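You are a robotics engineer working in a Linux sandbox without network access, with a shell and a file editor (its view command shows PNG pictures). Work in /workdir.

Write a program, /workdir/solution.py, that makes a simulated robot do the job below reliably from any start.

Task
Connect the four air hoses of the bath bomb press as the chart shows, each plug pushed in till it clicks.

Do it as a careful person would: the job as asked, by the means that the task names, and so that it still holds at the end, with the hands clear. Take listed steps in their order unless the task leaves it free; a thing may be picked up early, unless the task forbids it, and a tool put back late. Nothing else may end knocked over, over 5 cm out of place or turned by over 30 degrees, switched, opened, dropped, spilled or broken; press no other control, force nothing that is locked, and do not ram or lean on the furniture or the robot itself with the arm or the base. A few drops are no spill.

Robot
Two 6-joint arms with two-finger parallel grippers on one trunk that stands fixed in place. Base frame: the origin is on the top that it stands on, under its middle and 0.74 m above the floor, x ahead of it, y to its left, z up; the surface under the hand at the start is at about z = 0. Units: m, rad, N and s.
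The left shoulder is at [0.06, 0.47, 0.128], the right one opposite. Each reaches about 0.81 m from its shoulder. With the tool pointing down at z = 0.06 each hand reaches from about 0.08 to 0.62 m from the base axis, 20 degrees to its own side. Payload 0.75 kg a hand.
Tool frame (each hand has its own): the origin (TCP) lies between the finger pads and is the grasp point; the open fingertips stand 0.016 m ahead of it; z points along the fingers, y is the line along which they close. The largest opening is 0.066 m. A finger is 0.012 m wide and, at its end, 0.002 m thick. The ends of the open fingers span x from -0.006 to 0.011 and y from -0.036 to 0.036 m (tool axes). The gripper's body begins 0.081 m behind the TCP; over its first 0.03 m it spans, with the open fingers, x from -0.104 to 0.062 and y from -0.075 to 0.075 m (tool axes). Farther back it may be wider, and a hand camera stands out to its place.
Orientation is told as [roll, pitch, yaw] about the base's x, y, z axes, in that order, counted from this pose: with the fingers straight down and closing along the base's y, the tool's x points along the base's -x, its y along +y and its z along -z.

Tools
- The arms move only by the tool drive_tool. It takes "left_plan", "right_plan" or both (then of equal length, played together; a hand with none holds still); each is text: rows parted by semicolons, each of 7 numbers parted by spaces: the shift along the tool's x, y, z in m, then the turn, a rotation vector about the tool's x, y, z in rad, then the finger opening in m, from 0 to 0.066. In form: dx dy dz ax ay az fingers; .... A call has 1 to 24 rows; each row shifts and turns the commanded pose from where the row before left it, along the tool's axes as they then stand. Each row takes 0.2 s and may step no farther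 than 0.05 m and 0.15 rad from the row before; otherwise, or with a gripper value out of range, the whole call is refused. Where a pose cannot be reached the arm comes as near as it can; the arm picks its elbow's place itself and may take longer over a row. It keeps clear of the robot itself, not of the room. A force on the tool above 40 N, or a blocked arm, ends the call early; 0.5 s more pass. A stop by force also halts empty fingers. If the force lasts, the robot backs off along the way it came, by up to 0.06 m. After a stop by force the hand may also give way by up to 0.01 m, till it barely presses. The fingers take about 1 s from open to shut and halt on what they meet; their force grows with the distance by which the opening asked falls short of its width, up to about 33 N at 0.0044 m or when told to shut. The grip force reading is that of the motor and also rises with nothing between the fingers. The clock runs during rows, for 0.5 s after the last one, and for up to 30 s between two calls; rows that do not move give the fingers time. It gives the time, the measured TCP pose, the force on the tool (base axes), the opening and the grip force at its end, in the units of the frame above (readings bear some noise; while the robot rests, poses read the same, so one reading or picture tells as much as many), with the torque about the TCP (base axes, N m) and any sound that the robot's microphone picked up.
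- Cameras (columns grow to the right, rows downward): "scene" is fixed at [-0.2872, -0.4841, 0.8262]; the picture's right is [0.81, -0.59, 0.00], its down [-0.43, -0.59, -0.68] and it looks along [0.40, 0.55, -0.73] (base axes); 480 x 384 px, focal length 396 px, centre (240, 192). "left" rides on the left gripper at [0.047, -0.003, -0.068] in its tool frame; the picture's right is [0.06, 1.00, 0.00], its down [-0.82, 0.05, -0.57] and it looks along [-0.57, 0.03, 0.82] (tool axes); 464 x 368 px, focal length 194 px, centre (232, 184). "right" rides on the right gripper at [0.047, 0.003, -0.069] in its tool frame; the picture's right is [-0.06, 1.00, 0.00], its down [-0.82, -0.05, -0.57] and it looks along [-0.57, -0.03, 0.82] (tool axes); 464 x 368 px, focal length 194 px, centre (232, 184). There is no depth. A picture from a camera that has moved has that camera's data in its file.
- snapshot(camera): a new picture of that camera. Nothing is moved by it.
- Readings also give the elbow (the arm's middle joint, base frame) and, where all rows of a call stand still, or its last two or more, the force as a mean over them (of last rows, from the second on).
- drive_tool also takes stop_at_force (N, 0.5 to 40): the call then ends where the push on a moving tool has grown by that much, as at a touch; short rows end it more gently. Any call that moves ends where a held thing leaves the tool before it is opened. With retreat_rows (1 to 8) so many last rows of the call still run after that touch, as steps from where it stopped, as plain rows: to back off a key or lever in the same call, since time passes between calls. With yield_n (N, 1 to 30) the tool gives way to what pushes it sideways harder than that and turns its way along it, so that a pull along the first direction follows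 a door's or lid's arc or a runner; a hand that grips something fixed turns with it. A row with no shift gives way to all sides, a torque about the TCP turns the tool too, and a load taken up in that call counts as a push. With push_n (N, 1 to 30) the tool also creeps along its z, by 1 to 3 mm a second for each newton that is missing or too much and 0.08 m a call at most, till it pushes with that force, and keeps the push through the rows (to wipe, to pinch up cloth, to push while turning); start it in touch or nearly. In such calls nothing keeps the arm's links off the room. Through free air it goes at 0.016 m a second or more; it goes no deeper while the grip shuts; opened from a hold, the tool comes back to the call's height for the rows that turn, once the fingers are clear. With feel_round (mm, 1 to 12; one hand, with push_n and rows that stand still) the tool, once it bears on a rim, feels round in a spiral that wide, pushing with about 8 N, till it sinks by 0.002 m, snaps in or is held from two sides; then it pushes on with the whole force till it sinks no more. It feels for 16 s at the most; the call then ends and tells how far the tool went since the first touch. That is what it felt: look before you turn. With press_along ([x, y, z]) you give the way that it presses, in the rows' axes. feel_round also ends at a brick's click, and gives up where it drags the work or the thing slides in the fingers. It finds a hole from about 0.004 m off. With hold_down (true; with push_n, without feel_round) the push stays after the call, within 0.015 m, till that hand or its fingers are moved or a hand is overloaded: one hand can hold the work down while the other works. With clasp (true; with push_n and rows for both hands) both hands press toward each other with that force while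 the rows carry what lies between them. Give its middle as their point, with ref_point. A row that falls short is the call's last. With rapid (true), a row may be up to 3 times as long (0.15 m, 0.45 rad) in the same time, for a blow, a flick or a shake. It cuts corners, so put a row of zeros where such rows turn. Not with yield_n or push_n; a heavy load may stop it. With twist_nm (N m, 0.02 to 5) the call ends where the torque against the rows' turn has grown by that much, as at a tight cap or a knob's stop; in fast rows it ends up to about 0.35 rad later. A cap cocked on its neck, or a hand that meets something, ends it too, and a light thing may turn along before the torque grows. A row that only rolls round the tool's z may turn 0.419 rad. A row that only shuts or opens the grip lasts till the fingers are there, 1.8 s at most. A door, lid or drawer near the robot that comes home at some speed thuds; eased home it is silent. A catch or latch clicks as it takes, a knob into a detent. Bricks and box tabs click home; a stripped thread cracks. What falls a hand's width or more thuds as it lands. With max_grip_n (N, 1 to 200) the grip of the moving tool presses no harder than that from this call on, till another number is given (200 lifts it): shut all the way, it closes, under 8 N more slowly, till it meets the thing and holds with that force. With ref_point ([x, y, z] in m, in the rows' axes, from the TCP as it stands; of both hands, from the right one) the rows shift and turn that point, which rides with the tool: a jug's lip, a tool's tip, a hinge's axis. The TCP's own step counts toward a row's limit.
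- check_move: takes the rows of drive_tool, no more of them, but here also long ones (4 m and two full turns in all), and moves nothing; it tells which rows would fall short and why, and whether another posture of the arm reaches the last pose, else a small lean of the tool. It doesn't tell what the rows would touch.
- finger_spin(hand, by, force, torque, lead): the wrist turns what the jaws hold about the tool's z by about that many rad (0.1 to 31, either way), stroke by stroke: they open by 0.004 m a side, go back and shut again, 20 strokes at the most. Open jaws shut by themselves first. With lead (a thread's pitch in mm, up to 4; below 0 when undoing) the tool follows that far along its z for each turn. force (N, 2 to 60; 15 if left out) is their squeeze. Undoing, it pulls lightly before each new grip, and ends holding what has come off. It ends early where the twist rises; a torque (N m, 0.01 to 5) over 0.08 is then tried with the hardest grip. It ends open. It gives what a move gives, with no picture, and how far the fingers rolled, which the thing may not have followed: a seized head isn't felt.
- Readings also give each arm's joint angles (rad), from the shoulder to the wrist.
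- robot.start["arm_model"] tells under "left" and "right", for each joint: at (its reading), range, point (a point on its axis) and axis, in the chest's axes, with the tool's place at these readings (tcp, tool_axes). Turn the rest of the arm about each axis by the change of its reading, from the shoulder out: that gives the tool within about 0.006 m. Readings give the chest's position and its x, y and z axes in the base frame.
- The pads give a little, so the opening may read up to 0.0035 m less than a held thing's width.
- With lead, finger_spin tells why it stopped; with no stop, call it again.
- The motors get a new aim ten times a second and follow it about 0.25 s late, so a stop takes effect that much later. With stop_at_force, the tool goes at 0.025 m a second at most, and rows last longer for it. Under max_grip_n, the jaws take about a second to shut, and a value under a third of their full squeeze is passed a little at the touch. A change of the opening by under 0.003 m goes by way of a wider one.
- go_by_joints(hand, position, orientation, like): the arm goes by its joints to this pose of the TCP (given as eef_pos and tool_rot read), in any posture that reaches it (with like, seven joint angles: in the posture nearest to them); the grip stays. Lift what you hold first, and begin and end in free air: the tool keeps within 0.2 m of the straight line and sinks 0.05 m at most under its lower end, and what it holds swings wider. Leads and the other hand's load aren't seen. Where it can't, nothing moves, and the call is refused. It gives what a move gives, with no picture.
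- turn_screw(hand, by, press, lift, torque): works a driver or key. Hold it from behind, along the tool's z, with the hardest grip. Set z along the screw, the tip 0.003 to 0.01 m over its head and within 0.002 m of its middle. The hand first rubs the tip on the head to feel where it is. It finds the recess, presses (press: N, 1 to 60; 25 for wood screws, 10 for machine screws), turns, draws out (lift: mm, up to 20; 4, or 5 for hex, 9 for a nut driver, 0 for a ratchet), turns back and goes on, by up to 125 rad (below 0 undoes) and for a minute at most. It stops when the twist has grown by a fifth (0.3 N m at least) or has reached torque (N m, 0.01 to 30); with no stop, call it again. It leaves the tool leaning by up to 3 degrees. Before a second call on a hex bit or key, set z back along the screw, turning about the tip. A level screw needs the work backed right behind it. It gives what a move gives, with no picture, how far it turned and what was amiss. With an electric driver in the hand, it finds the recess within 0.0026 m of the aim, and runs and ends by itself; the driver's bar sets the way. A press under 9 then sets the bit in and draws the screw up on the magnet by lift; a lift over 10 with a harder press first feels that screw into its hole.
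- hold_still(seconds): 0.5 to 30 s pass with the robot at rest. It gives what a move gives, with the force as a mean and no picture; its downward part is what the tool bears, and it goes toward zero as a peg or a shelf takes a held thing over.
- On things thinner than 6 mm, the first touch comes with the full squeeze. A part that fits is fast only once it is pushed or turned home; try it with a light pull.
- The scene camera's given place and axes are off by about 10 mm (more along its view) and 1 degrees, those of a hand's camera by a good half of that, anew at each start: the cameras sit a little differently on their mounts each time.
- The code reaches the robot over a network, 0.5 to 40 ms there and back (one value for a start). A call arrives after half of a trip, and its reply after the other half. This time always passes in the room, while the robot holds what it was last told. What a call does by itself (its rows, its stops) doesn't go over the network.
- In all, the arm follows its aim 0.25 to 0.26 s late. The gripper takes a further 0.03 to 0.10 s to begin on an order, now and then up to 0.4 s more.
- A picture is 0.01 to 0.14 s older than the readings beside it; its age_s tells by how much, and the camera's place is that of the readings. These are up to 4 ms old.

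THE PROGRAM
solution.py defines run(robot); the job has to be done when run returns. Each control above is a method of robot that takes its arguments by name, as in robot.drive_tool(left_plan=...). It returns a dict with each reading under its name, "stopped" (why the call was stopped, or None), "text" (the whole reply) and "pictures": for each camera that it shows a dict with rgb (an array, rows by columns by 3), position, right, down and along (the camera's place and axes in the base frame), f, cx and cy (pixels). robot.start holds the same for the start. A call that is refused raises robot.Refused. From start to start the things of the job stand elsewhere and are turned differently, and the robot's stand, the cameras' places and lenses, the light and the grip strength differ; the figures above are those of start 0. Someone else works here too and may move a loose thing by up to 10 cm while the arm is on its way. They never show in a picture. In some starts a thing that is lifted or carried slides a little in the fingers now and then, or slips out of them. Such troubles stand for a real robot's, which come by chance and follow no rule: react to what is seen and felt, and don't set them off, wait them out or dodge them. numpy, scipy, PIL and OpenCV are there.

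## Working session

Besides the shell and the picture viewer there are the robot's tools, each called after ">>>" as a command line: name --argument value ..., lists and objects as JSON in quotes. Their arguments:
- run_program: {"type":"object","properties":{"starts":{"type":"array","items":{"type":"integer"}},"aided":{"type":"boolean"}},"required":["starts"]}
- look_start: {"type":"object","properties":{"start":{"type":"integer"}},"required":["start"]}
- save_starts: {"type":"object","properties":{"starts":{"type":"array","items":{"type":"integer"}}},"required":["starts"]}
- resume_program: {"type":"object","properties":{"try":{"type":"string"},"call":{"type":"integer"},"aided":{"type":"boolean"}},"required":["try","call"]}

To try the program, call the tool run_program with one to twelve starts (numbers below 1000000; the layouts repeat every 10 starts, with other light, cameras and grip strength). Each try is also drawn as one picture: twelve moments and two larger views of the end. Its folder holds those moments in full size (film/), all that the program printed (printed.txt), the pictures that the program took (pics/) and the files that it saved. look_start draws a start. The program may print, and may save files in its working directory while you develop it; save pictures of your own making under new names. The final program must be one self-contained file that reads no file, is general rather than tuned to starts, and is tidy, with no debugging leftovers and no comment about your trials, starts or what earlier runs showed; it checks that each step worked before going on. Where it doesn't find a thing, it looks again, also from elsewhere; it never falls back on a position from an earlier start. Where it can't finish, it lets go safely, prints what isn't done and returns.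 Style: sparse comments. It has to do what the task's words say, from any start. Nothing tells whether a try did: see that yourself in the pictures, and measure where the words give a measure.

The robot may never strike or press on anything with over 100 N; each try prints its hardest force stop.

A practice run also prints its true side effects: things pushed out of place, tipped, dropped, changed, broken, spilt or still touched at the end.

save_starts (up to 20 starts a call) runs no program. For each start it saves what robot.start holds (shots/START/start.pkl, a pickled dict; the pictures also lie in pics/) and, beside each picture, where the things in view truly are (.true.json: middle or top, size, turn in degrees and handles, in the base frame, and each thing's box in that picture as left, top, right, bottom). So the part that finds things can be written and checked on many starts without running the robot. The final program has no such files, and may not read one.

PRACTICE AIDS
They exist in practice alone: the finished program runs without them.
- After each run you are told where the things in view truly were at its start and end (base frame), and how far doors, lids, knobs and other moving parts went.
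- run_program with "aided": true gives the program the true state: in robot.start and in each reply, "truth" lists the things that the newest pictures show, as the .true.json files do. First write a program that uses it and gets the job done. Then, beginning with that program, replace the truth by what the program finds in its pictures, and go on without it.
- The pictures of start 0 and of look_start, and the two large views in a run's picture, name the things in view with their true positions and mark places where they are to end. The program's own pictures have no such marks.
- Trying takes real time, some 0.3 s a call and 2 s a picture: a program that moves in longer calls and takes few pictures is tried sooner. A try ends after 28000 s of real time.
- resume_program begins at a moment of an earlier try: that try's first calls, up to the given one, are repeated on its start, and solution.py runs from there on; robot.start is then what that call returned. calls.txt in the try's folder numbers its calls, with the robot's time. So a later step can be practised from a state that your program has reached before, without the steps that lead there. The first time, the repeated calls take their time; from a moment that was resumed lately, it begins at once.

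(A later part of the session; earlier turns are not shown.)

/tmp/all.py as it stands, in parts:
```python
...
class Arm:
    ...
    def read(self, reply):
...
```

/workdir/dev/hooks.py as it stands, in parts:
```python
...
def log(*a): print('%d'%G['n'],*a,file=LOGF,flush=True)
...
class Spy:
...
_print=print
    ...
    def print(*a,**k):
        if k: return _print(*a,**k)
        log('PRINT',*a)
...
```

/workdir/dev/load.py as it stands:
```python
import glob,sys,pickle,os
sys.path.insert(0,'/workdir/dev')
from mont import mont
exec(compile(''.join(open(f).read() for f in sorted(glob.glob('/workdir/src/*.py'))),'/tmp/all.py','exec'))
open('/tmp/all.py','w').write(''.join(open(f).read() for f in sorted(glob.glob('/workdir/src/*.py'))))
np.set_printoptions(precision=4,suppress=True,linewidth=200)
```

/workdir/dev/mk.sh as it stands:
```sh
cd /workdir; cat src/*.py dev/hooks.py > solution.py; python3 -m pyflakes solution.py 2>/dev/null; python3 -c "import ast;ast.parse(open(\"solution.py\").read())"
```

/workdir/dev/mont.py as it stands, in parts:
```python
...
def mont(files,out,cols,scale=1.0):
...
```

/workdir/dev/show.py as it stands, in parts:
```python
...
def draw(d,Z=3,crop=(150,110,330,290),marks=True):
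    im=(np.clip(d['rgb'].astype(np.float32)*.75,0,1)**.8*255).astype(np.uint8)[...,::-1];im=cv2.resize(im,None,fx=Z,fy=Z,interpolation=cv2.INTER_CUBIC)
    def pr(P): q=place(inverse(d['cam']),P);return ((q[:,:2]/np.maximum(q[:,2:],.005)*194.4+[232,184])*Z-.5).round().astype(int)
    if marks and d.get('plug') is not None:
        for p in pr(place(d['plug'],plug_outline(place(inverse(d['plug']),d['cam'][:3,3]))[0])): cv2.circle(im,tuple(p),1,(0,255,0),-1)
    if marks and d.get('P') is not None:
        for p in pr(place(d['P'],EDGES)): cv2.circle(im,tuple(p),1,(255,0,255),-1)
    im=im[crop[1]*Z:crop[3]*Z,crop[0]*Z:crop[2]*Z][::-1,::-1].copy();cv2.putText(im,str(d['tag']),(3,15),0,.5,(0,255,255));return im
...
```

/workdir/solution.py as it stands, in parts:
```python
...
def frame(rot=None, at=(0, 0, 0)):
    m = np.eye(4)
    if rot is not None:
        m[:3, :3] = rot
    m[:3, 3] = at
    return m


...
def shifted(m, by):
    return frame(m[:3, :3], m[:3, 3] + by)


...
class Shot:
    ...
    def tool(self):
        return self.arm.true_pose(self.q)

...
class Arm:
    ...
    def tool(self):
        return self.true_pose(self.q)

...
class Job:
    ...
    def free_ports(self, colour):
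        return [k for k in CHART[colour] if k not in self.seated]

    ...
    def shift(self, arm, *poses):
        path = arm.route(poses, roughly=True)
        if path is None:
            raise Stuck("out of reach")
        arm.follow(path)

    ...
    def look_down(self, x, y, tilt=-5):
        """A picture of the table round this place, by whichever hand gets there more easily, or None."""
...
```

View /workdir/dev/a.png

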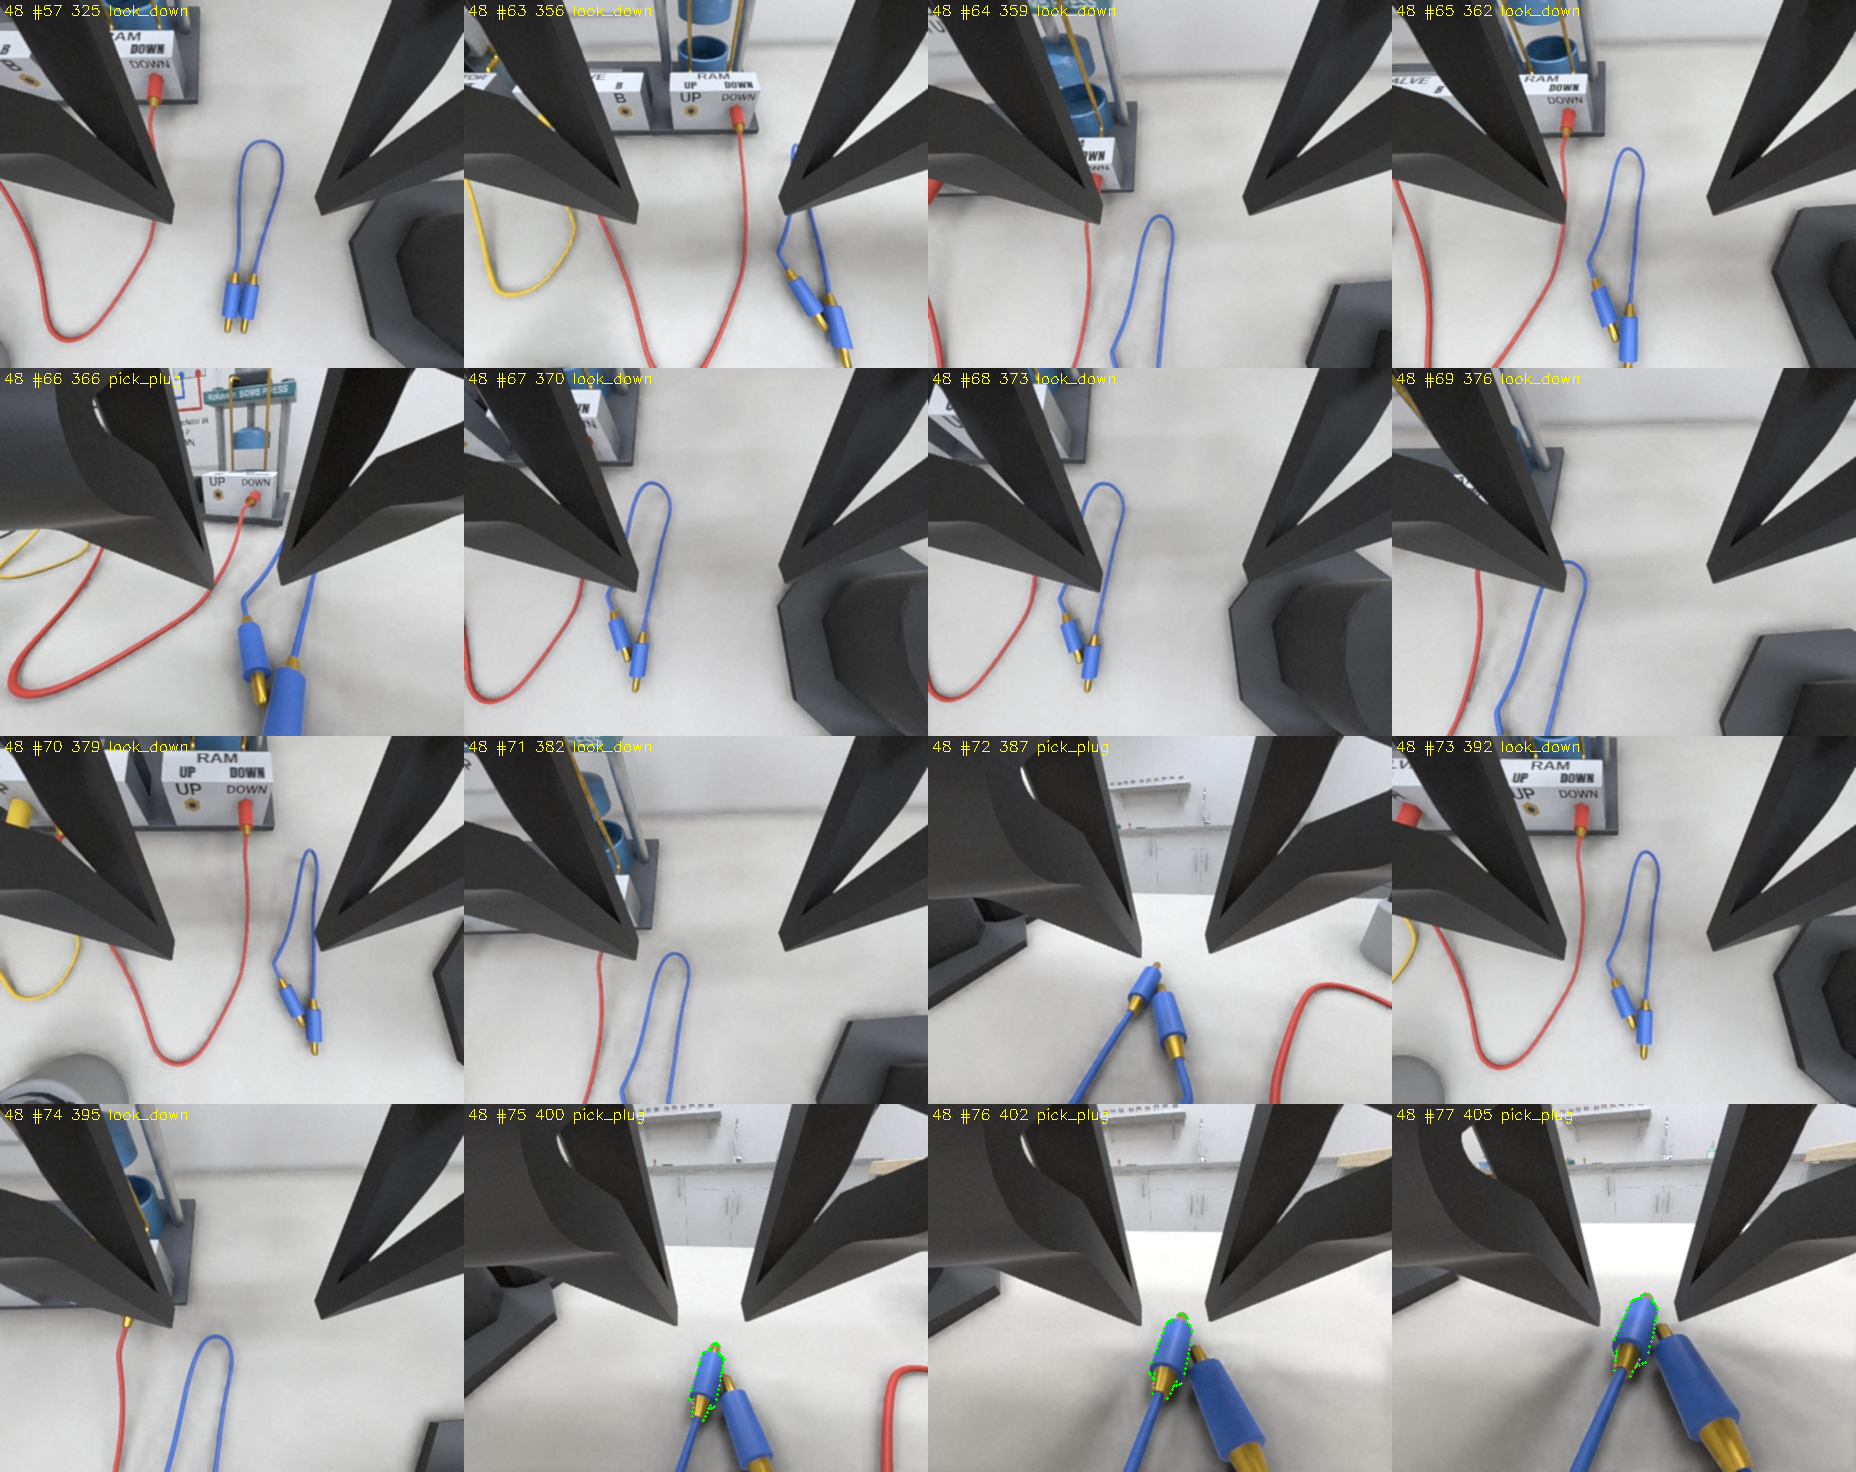

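>>> run_program --starts '[60,70,80]' --aided false

```text
start 60: the program ran to its end; ended at 617 s after 523 calls; force stops 0; side effects: none; picture: runs/024_start60/film.png
truly, at the start (base frame, m): black air hose middle [0.102, -0.077, 0.005]; black hose plug middle [0.078, 0.042, 0.007], turned 1.0 degrees; black hose plug middle [0.119, 0.042, 0.007], turned 0.0 degrees; yellow air hose middle [0.154, -0.113, 0.004]; yellow hose plug middle [0.157, 0.005, 0.007], turned -8.0 degrees; yellow hose plug middle [0.196, -0.002, 0.007], turned -8.0 degrees; red air hose middle [0.119, -0.015, 0.004]; red hose plug middle [0.11, 0.134, 0.007], turned -2.0 degrees; red hose plug middle [0.15, 0.132, 0.007], turned -2.0 degrees; blue air hose middle [0.155, -0.278, 0.003]; blue hose plug middle [0.055, -0.313, 0.008], turned 102.0 degrees; blue hose plug middle [0.049, -0.272, 0.007], turned 98.0 degrees; bath bomb press middle [0.355, 0.013, 0.144], turned -89.0 degrees; kitchen roll middle [0.384, 0.44, 0.115], turned 110.0 degrees; box lid middle [0.394, 0.59, 0.057], turned -95.0 degrees; gift box middle [0.394, 0.59, 0.029], turned -95.0 degrees
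truly, at the end (base frame, m): black air hose middle [0.242, 0.156, 0.039]; black hose plug middle [0.25, 0.236, 0.045], turned 91.0 degrees; black hose plug middle [0.252, 0.146, 0.045], turned -89.0 degrees; yellow air hose middle [0.166, 0.007, 0.021]; yellow hose plug middle [0.253, 0.096, 0.045], turned -87.0 degrees; yellow hose plug middle [0.255, 0.016, 0.045], turned -87.0 degrees; red air hose middle [0.18, -0.078, 0.024]; red hose plug middle [0.256, -0.029, 0.045], turned 91.0 degrees; red hose plug middle [0.259, -0.208, 0.045], turned 96.0 degrees; blue air hose middle [0.162, -0.13, 0.022]; blue hose plug middle [0.256, -0.073, 0.046], turned -90.0 degrees; blue hose plug middle [0.258, -0.153, 0.045], turned -90.0 degrees; kitchen roll middle [0.384, 0.44, 0.115], turned 110.0 degrees; box lid middle [0.394, 0.59, 0.057], turned -95.0 degrees; gift box middle [0.394, 0.59, 0.029], turned -95.0 degrees; bath bomb press middle [0.355, 0.013, 0.144], turned -89.0 degrees
seated 8 cpu 29

start 70: the program ran to its end; ended at 667 s after 483 calls; force stops 0; side effects: none; picture: runs/024_start70/film.png
truly, at the start (base frame, m): black air hose middle [0.102, -0.077, 0.005]; black hose plug middle [0.078, 0.042, 0.007], turned 1.0 degrees; black hose plug middle [0.119, 0.042, 0.007], turned 0.0 degrees; yellow air hose middle [0.154, -0.113, 0.004]; yellow hose plug middle [0.157, 0.004, 0.007], turned -8.0 degrees; yellow hose plug middle [0.196, -0.002, 0.007], turned -8.0 degrees; red air hose middle [0.119, -0.015, 0.004]; red hose plug middle [0.11, 0.134, 0.007], turned -2.0 degrees; red hose plug middle [0.15, 0.132, 0.007], turned -2.0 degrees; blue air hose middle [0.155, -0.278, 0.003]; blue hose plug middle [0.055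, -0.313, 0.008], turned 102.0 degrees; blue hose plug middle [0.049, -0.272, 0.007], turned 98.0 degrees; bath bomb press middle [0.355, 0.013, 0.144], turned -89.0 degrees; kitchen roll middle [0.384, 0.44, 0.115], turned 110.0 degrees
truly, at the end (base frame, m): black air hose middle [0.238, 0.155, 0.036]; black hose plug middle [0.25, 0.236, 0.045], turned 94.0 degrees; black hose plug middle [0.25, 0.146, 0.045], turned -89.0 degrees; yellow air hose middle [0.162, 0.014, 0.016]; yellow hose plug middle [0.253, 0.096, 0.045], turned -84.0 degrees; yellow hose plug middle [0.254, 0.016, 0.045], turned -88.0 degrees; red air hose middle [0.126, -0.143, 0.014]; red hose plug middle [0.256, -0.029, 0.045], turned -89.0 degrees; red hose plug middle [0.259, -0.209, 0.045], turned -89.0 degrees; blue air hose middle [0.158, -0.122, 0.023]; blue hose plug middle [0.257, -0.074, 0.046], turned -89.0 degrees; blue hose plug middle [0.257, -0.153, 0.045], turned -90.0 degrees; kitchen roll middle [0.384, 0.44, 0.115], turned 110.0 degrees; box lid middle [0.394, 0.59, 0.057], turned -95.0 degrees; box lid middle [0.284, 0.72, 0.057], turned -86.0 degrees; gift box middle [0.284, 0.72, 0.029], turned -86.0 degrees
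seated 8 cpu 31

start 80: the simulator could not run this start; take another
```

```bash
cd /workdir; ls runs | tail -4; ls runs/024_start80 2>/dev/null; tail -5 runs/024_start80/log.txt 2>/dev/null; python3 dev/sum.py 024 2>&1 | head; python3 - <<'E'
exec(open('/workdir/dev/show.py').read().split("if __name__")[0])
ims=[]
for run in ('024_start60','024_start70'):
    D=pickle.load(open(f'/workdir/runs/{run}/shots.pkl','rb'))
    L=[l.split() for l in open(f'/workdir/runs/{run}/log.txt') if ' find #' in l]
    idx=[int(l[2][1:]) for l in L if l[3]!='blue'][1:8]+[len(D)-6]
    ims+=[draw(dict(D[i],tag=f"{run[-2:]} #{i} {D[i]['tag']}",P=None),1,(0,0,464,368)) for i in idx]
mont(ims[:16],'/workdir/dev/a.png',4)
E
```

```text
023_start50
023_start56
024_start60
024_start70
024_start60  | 44 bla L(117,36,90)s20>1 ok | 101 bla none [LAY ASIDE] HOSEl | 183 bla L(99,128,-165)s0>0 ok | 225 yel L(192,6,82)s0>3 ok | 262 yel L(164,38,82)s-30>2 PUSHFAIL PUSHFAIL ok | 341 red [DRAW OUT] [drawn False] L(32,202,165)s0>4 ok | 378 red R(150,200,112)s-10>7 ok | 418 blu R(45,-274,-173)s-10>6 ok | 458 blu R(50,-316,-165)s20>5 ok 

024_start70  | 35 bla L(117,40,90)s20>1 ok | 78 bla [ABOVE red] | 86 red [ABOVE yellow] | 96 yel L(194,-4,82)s-30>3 ok | 131 yel L(158,9,75)s0>2 ok | 162 red [DRAW OUT] HOSEr | 186 red [DRAW OUT] HOSEr | 212 red R(153,-144,128)s20>4 ok | 257 red R(182,-132,128)s-30>7 ok | 295 bla none [LAY ASIDE] HOSEl | 341 bla L(141,80,135)s20>0 ok | 382 blu R(45,-274,-173)s-10>6 ok | 420 blu R(51,-318,-165)s20>5 ok 
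```

View /workdir/dev/a.png

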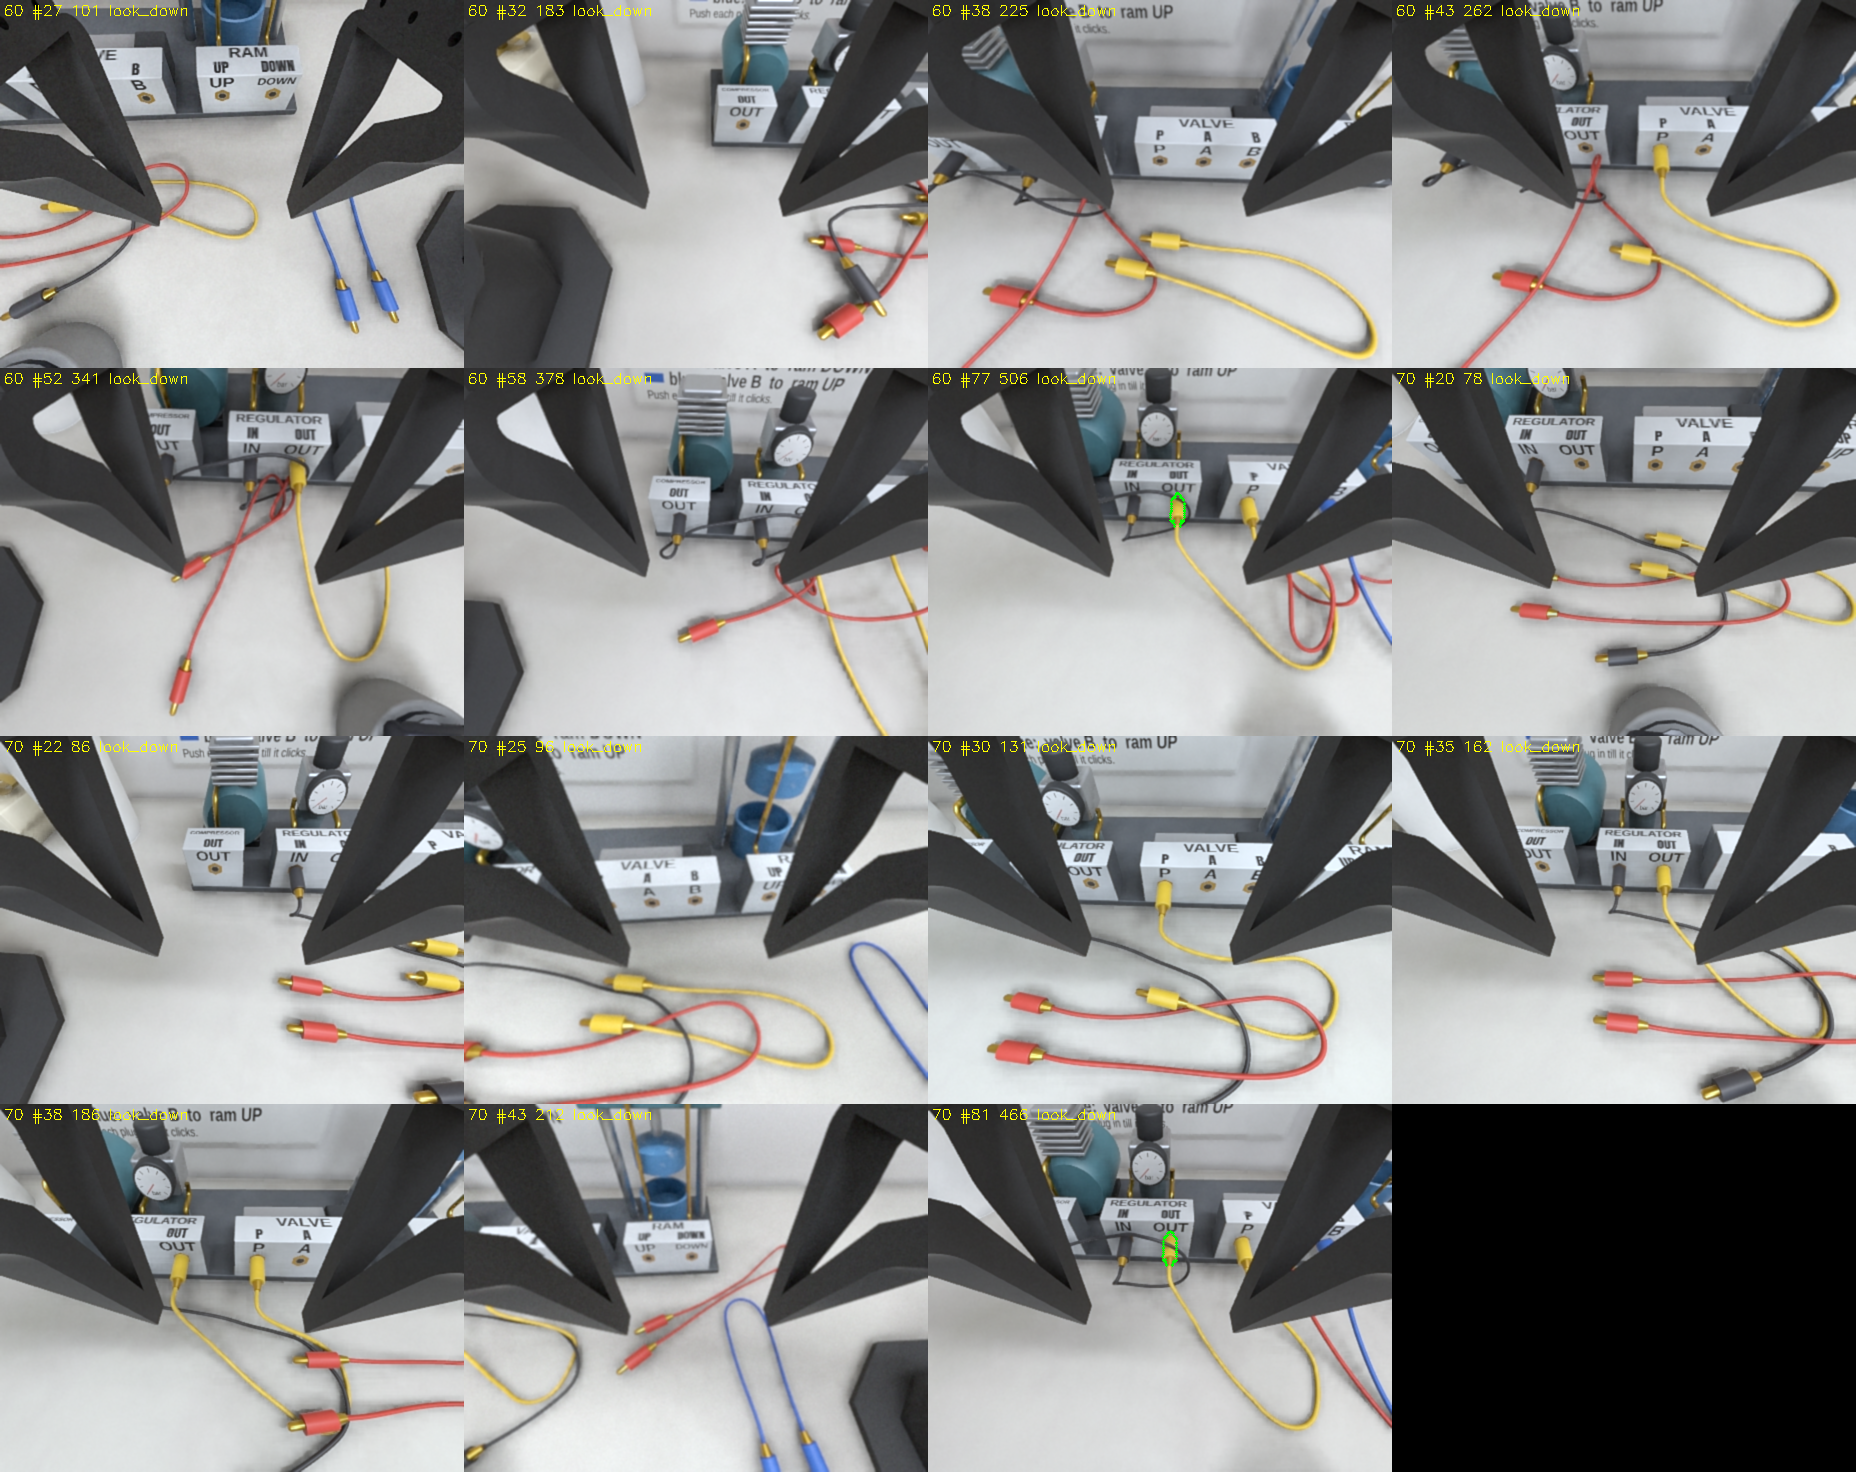

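```bash
cd /workdir; rm -rf src_v4; cp -r src src_v4; cat > dev/exp1.py <<'E'

VAR={0:(0.2,0),1:(0.2,.08),2:(0.26,0)}
_travel=Job.travel
def travel(s,arm,goal):
    if arm.opening==0 and traceback.extract_stack()[-2].name=='deliver' and len(s.free_ports(G['colour']))==2:
        h,back=G['var'];a=arm.tool()
        up=frame(a[:3,:3],[max(a[0,3],.13),a[1,3]-back,h]);over=frame(goal[:3,:3],[goal[0,3]-.03,goal[1,3],h])
        log('HIGH',G['var']);return s.shift(arm,shifted(a,[0,0,.04]),up,over,shifted(goal,[0,0,.04]),goal)
    _travel(s,arm,goal)
Job.travel=travel
_connect=Job.connect
def connect(s,c):
    if len(s.seated)>=1:
        s.look_down(.16,.06);s.look_down(.16,-.03);raise KeyboardInterrupt
    _connect(s,c)
Job.connect=connect
_run2=run
def run(robot):
    G['var']=VAR[int(abs(robot.start['left_eef_pos'][0])*1e4)%3]
    try:_run2(robot)
    except KeyboardInterrupt: _print(G['var'])
E
cat src/*.py dev/hooks.py dev/exp1.py > solution.py; python3 - <<'E'
import pickle
for k in (0,10,6,16): print(k,int(abs(pickle.load(open(f'/workdir/shots/{k}/start.pkl','rb'))['left_eef_pos'][0])*1e4)%3)
E
```

```text
0 0
10 2
6 2
16 1
```

>>> run_program --starts '[0,10,20,30,6,16]' --aided true

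```text
start 0: the program ran to its end; ended at 111 s after 80 calls; force stops 0; side effects: none; picture: runs/025_start0/film.png
truly, at the start (base frame, m): black air hose middle [0.102, -0.077, 0.005]; black hose plug middle [0.078, 0.042, 0.007], turned 1.0 degrees; black hose plug middle [0.119, 0.042, 0.007], turned 0.0 degrees; yellow air hose middle [0.154, -0.113, 0.004]; yellow hose plug middle [0.157, 0.005, 0.007], turned -8.0 degrees; yellow hose plug middle [0.196, -0.002, 0.007], turned -8.0 degrees; red air hose middle [0.119, -0.015, 0.004]; red hose plug middle [0.11, 0.134, 0.007], turned -2.0 degrees; red hose plug middle [0.15, 0.132, 0.007], turned -2.0 degrees; blue air hose middle [0.155, -0.278, 0.003]; blue hose plug middle [0.055, -0.313, 0.008], turned 102.0 degrees; blue hose plug middle [0.049, -0.272, 0.007], turned 98.0 degrees; bath bomb press middle [0.355, 0.013, 0.144], turned -89.0 degrees; kitchen roll middle [0.384, 0.44, 0.115], turned 110.0 degrees
truly, at the end (base frame, m): black air hose middle [0.16, 0.136, 0.015]; black hose plug middle [0.072, 0.043, 0.008], turned 114.0 degrees; yellow air hose middle [0.155, -0.113, 0.004]; yellow hose plug middle [0.159, 0.005, 0.008], turned -4.0 degrees; yellow hose plug middle [0.197, -0.002, 0.008], turned -7.0 degrees; red air hose middle [0.174, -0.006, 0.008]; red hose plug middle [0.131, 0.136, 0.008], turned -170.0 degrees; red hose plug middle [0.168, 0.131, 0.008], turned 170.0 degrees; blue air hose middle [0.155, -0.278, 0.003]; blue hose plug middle [0.055, -0.313, 0.008], turned 102.0 degrees; blue hose plug middle [0.049, -0.272, 0.007], turned 98.0 degrees; bath bomb press middle [0.355, 0.013, 0.144], turned -89.0 degrees
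seated 1 cpu 8
(0.2, 0)

start 10: the program ran to its end; ended at 367 s after 295 calls; force stops 0; side effects: none; picture: runs/025_start10/film.png
truly, at the start (base frame, m): black air hose middle [0.102, -0.077, 0.005]; yellow air hose middle [0.154, -0.113, 0.004]; yellow hose plug middle [0.196, -0.002, 0.007], turned -8.0 degrees; red air hose middle [0.119, -0.015, 0.004]; blue air hose middle [0.155, -0.278, 0.003]; blue hose plug middle [0.055, -0.313, 0.008], turned 102.0 degrees; blue hose plug middle [0.049, -0.272, 0.007], turned 98.0 degrees; bath bomb press middle [0.36, 0.017, 0.144], turned -88.0 degrees; kitchen roll middle [0.384, 0.44, 0.115], turned 110.0 degrees
truly, at the end (base frame, m): black air hose middle [0.168, -0.044, 0.003]; black hose plug middle [0.076, 0.04, 0.008], turned 16.0 degrees; black hose plug middle [0.194, 0.09, 0.008], turned 35.0 degrees; yellow air hose middle [0.191, -0.068, 0.011]; yellow hose plug middle [0.166, 0.024, 0.008], turned -17.0 degrees; yellow hose plug middle [0.261, 0.018, 0.045], turned -87.0 degrees; red air hose middle [0.129, -0.013, 0.006]; red hose plug middle [0.109, 0.135, 0.008], turned -1.0 degrees; red hose plug middle [0.149, 0.136, 0.008], turned -5.0 degrees; blue air hose middle [0.155, -0.278, 0.003]; blue hose plug middle [0.055, -0.313, 0.008], turned 102.0 degrees; blue hose plug middle [0.049, -0.272, 0.007], turned 98.0 degrees; bath bomb press middle [0.36, 0.017, 0.144], turned -88.0 degrees
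seated 1 cpu 27
(0.26, 0)

start 20: the program ran to its end; ended at 115 s after 82 calls; force stops 0; side effects: none; picture: runs/025_start20/film.png
truly, at the start (base frame, m): black air hose middle [0.102, -0.077, 0.005]; black hose plug middle [0.078, 0.042, 0.007], turned 1.0 degrees; black hose plug middle [0.119, 0.042, 0.007], turned 0.0 degrees; yellow air hose middle [0.154, -0.113, 0.004]; yellow hose plug middle [0.157, 0.005, 0.007], turned -8.0 degrees; yellow hose plug middle [0.196, -0.002, 0.007], turned -8.0 degrees; red air hose middle [0.119, -0.015, 0.004]; red hose plug middle [0.11, 0.134, 0.007], turned -2.0 degrees; red hose plug middle [0.15, 0.132, 0.007], turned -2.0 degrees; blue air hose middle [0.155, -0.278, 0.003]; blue hose plug middle [0.055, -0.313, 0.008], turned 102.0 degrees; blue hose plug middle [0.049, -0.272, 0.007], turned 98.0 degrees; bath bomb press middle [0.355, 0.014, 0.144], turned -89.0 degrees; kitchen roll middle [0.384, 0.44, 0.115], turned 110.0 degrees; box lid middle [0.394, 0.59, 0.057], turned -95.0 degrees; gift box middle [0.394, 0.59, 0.029], turned -95.0 degrees
truly, at the end (base frame, m): black air hose middle [0.137, 0.147, 0.014]; black hose plug middle [0.071, 0.041, 0.008], turned 131.0 degrees; yellow air hose middle [0.155, -0.112, 0.004]; yellow hose plug middle [0.159, 0.007, 0.008], turned -7.0 degrees; yellow hose plug middle [0.197, -0.002, 0.008], turned -7.0 degrees; red air hose middle [0.174, -0.007, 0.008]; red hose plug middle [0.131, 0.136, 0.008], turned -169.0 degrees; red hose plug middle [0.171, 0.132, 0.008], turned 168.0 degrees; blue air hose middle [0.155, -0.278, 0.003]; blue hose plug middle [0.055, -0.313, 0.008], turned 102.0 degrees; blue hose plug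 middle [0.049, -0.272, 0.007], turned 98.0 degrees; bath bomb press middle [0.355, 0.014, 0.144], turned -89.0 degrees
seated 1 cpu 9
(0.2, 0)

start 30: the program ran to its end; ended at 175 s after 122 calls; force stops 0; side effects: none; picture: runs/025_start30/film.png
truly, at the start (base frame, m): black air hose middle [0.102, -0.077, 0.005]; black hose plug middle [0.119, 0.042, 0.007], turned 0.0 degrees; yellow air hose middle [0.154, -0.113, 0.004]; yellow hose plug middle [0.157, 0.004, 0.007], turned -8.0 degrees; yellow hose plug middle [0.196, -0.002, 0.007], turned -8.0 degrees; red air hose middle [0.119, -0.015, 0.004]; red hose plug middle [0.15, 0.132, 0.007], turned -2.0 degrees; blue air hose middle [0.155, -0.278, 0.003]; blue hose plug middle [0.055, -0.313, 0.008], turned 102.0 degrees; blue hose plug middle [0.049, -0.272, 0.007], turned 98.0 degrees; bath bomb press middle [0.355, 0.013, 0.144], turned -89.0 degrees; kitchen roll middle [0.384, 0.44, 0.115], turned 110.0 degrees
truly, at the end (base frame, m): black air hose middle [0.195, 0.035, 0.015]; black hose plug middle [0.067, 0.052, 0.008], turned 40.0 degrees; black hose plug middle [0.251, 0.146, 0.045], turned -90.0 degrees; yellow air hose middle [0.154, -0.113, 0.004]; yellow hose plug middle [0.157, 0.005, 0.008], turned -8.0 degrees; yellow hose plug middle [0.196, -0.002, 0.008], turned -8.0 degrees; red air hose middle [0.12, -0.013, 0.004]; red hose plug middle [0.106, 0.136, 0.008], turned 2.0 degrees; red hose plug middle [0.149, 0.132, 0.008], turned -2.0 degrees; blue air hose middle [0.155, -0.278, 0.003]; blue hose plug middle [0.055, -0.313, 0.008], turned 102.0 degrees; blue hose plug middle [0.049, -0.272, 0.007], turned 98.0 degrees; bath bomb press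 middle [0.355, 0.013, 0.144], turned -89.0 degrees
seated 1 cpu 15
(0.26, 0)

start 6: the program ran to its end; ended at 120 s after 79 calls; force stops 0; side effects: none; picture: runs/025_start6/film.png
truly, at the start (base frame, m): black air hose middle [0.139, 0.051, 0.005]; black hose plug middle [0.155, 0.169, 0.007], turned -15.0 degrees; black hose plug middle [0.193, 0.159, 0.007], turned -15.0 degrees; yellow air hose middle [0.175, -0.038, 0.006]; yellow hose plug middle [0.204, 0.076, 0.007], turned -22.0 degrees; yellow hose plug middle [0.241, 0.061, 0.007], turned -22.0 degrees; red air hose middle [0.134, 0.01, 0.004]; red hose plug middle [0.063, 0.142, 0.007], turned 22.0 degrees; red hose plug middle [0.101, 0.156, 0.007], turned 21.0 degrees; blue air hose middle [0.197, -0.298, 0.003]; blue hose plug middle [0.091, -0.296, 0.007], turned 80.0 degrees; blue hose plug middle [0.1, -0.254, 0.007], turned 78.0 degrees; kitchen roll middle [0.434, 0.49, 0.115], turned 110.0 degrees; bath bomb press middle [0.411, 0.084, 0.144], turned -93.0 degrees
truly, at the end (base frame, m): black air hose middle [0.19, 0.126, 0.014]; black hose plug middle [0.147, 0.18, 0.008], turned -26.0 degrees; black hose plug middle [0.318, 0.225, 0.046], turned -105.0 degrees; yellow air hose middle [0.17, -0.036, 0.005]; yellow hose plug middle [0.205, 0.076, 0.008], turned -22.0 degrees; yellow hose plug middle [0.242, 0.06, 0.008], turned -23.0 degrees; red air hose middle [0.147, 0.018, 0.005]; red hose plug middle [0.076, 0.138, 0.008], turned -129.0 degrees; red hose plug middle [0.101, 0.156, 0.007], turned 21.0 degrees; blue air hose middle [0.197, -0.298, 0.003]; blue hose plug middle [0.091, -0.296, 0.007], turned 80.0 degrees; blue hose plug middle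 [0.1, -0.254, 0.007], turned 78.0 degrees; bath bomb press middle [0.411, 0.084, 0.144], turned -93.0 degrees
seated 1 cpu 11
(0.26, 0)

start 16: the program ran to its end; ended at 114 s after 78 calls; force stops 0; side effects: none; picture: runs/025_start16/film.png
truly, at the start (base frame, m): black air hose middle [0.139, 0.051, 0.005]; black hose plug middle [0.155, 0.169, 0.007], turned -15.0 degrees; black hose plug middle [0.193, 0.159, 0.007], turned -15.0 degrees; yellow air hose middle [0.175, -0.038, 0.006]; yellow hose plug middle [0.204, 0.076, 0.007], turned -22.0 degrees; yellow hose plug middle [0.241, 0.061, 0.007], turned -22.0 degrees; red air hose middle [0.134, 0.01, 0.004]; red hose plug middle [0.063, 0.142, 0.007], turned 22.0 degrees; red hose plug middle [0.101, 0.156, 0.007], turned 21.0 degrees; blue air hose middle [0.197, -0.298, 0.003]; blue hose plug middle [0.091, -0.296, 0.007], turned 80.0 degrees; blue hose plug middle [0.1, -0.254, 0.007], turned 78.0 degrees; bath bomb press middle [0.411, 0.084, 0.144], turned -93.0 degrees; kitchen roll middle [0.434, 0.49, 0.115], turned 110.0 degrees; box lid middle [0.444, 0.64, 0.057], turned -95.0 degrees
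truly, at the end (base frame, m): black air hose middle [0.188, 0.126, 0.014]; black hose plug middle [0.147, 0.176, 0.008], turned -30.0 degrees; yellow air hose middle [0.173, -0.037, 0.006]; yellow hose plug middle [0.205, 0.076, 0.008], turned -22.0 degrees; yellow hose plug middle [0.242, 0.06, 0.008], turned -23.0 degrees; red air hose middle [0.142, 0.016, 0.005]; red hose plug middle [0.065, 0.143, 0.008], turned 47.0 degrees; red hose plug middle [0.101, 0.156, 0.008], turned 22.0 degrees; blue air hose middle [0.197, -0.298, 0.003]; blue hose plug middle [0.091, -0.296, 0.007], turned 80.0 degrees; blue hose plug middle [0.1, -0.254, 0.007], turned 78.0 degrees; bath bomb press middle [0.411, 0.084, 0.144], turned -93.0 degrees
seated 1 cpu 9
(0.2, 0.08)
```

```bash
cd /workdir; bash dev/mk.sh; python3 dev/sum.py 025; python3 - <<'E'
exec(open('/workdir/dev/show.py').read().split("if __name__")[0])
ims=[]
for k in (0,10,20,30,6,16):
    run=f'025_start{k}'
    D=pickle.load(open(f'/workdir/runs/{run}/shots.pkl','rb'))
    v=open(f'/workdir/runs/{run}/printed.txt').read().split('\n')[1]
    ims+=[draw(dict(d,tag=f"{k} {v}",P=None),1,(0,0,464,368)) for d in D[-2:]]
mont(ims[:16],'/workdir/dev/a.png',4)
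E
```

```text
025_start0  | 34 bla L(118,39,90)s20>1 ok 

025_start6  | 35 bla L(196,156,75)s0>1 ok 

025_start10  | 44 bla L(118,42,90)s20>1 [black plug for regulator IN: out of reach] EMPTY1 | 80 bla L(118,42,105)s10>1 PICKFAIL(0.0296) | 111 bla none [LAY ASIDE] HOSEl | 186 bla [ABOVE red] | 197 red [ABOVE yellow] | 207 yel L(195,-4,82)s-20>3 [yellow plug for valve P: out of reach] EMPTY3 | 230 yel L(192,-8,68)s0>3 [yellow plug for valve P: out of reach] EMPTY3 | 252 yel R(190,-10,68)s-10>3 ok 

025_start16  | 35 bla L(196,154,75)s0>1 ok 

025_start20  | 38 bla L(117,42,90)s20>1 ok 

025_start30  | 35 bla L(118,42,90)s20>1 [black plug for regulator IN: out of reach] EMPTY1 | 70 bla L(120,46,105)s-30>1 ok 
```

View /workdir/dev/a.png

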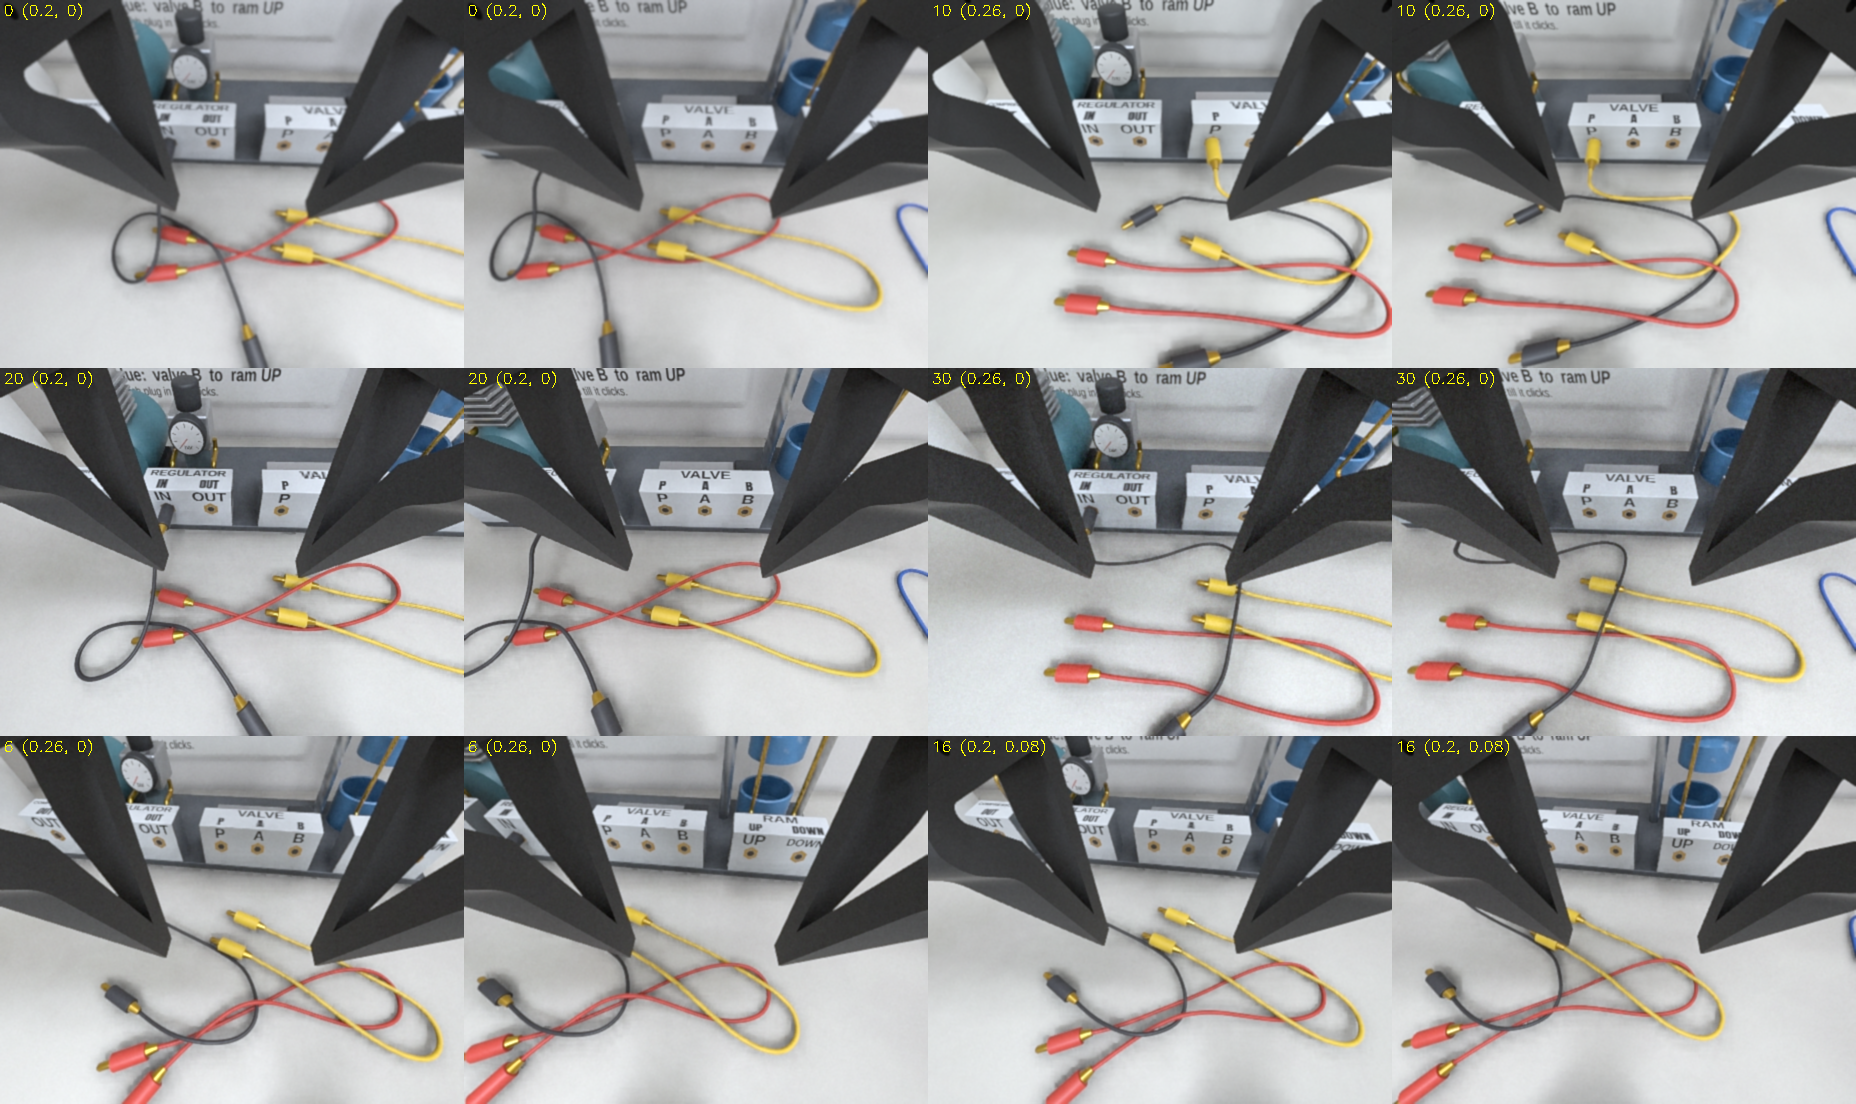

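```bash
cd /workdir; ls; ls runs | tail -7; diff -r src src_v4 && echo same; cmp <(cat src/*.py dev/hooks.py) solution.py && echo devbuild; grep -n "way_over\|self.travel\|def deliver\|self.deliver" src/e_job.py
```

```text
dev
pics
runs
shots
solution.py
src
src_v1
src_v2
src_v3
src_v4
start0
024_start70
025_start0
025_start10
025_start16
025_start20
025_start30
025_start6
same
devbuild
80:    def way_over(self, start, goal):
92:        poses = [p for a, b in zip((arm.tool(),) + stops, stops) for p in self.way_over(a, b)]
114:        self.shift(arm, *self.way_over(arm.tool(), goal))
186:                    self.travel(arm, goal)
391:        self.travel(take.arm, shifted(take_pose(take), [0, 0, 0.05]))
395:        self.travel(arm, shifted(pose, [0, 0, 0.015]))
514:    def deliver(self, colour, arm, port, held, rest):
517:            self.travel(arm, self.port_pose(port, held, -0.04))
547:            self.travel(arm, shifted(grasp, [0, 0, 0.02]))
552:            self.deliver(colour, arm, port, held, shifted(grasp, [-0.09, 0, BARREL_R - PORTS[port, 2]]))
578:        self.attempt(self.deliver, colour, take.arm, port, held, take_pose(take))
```

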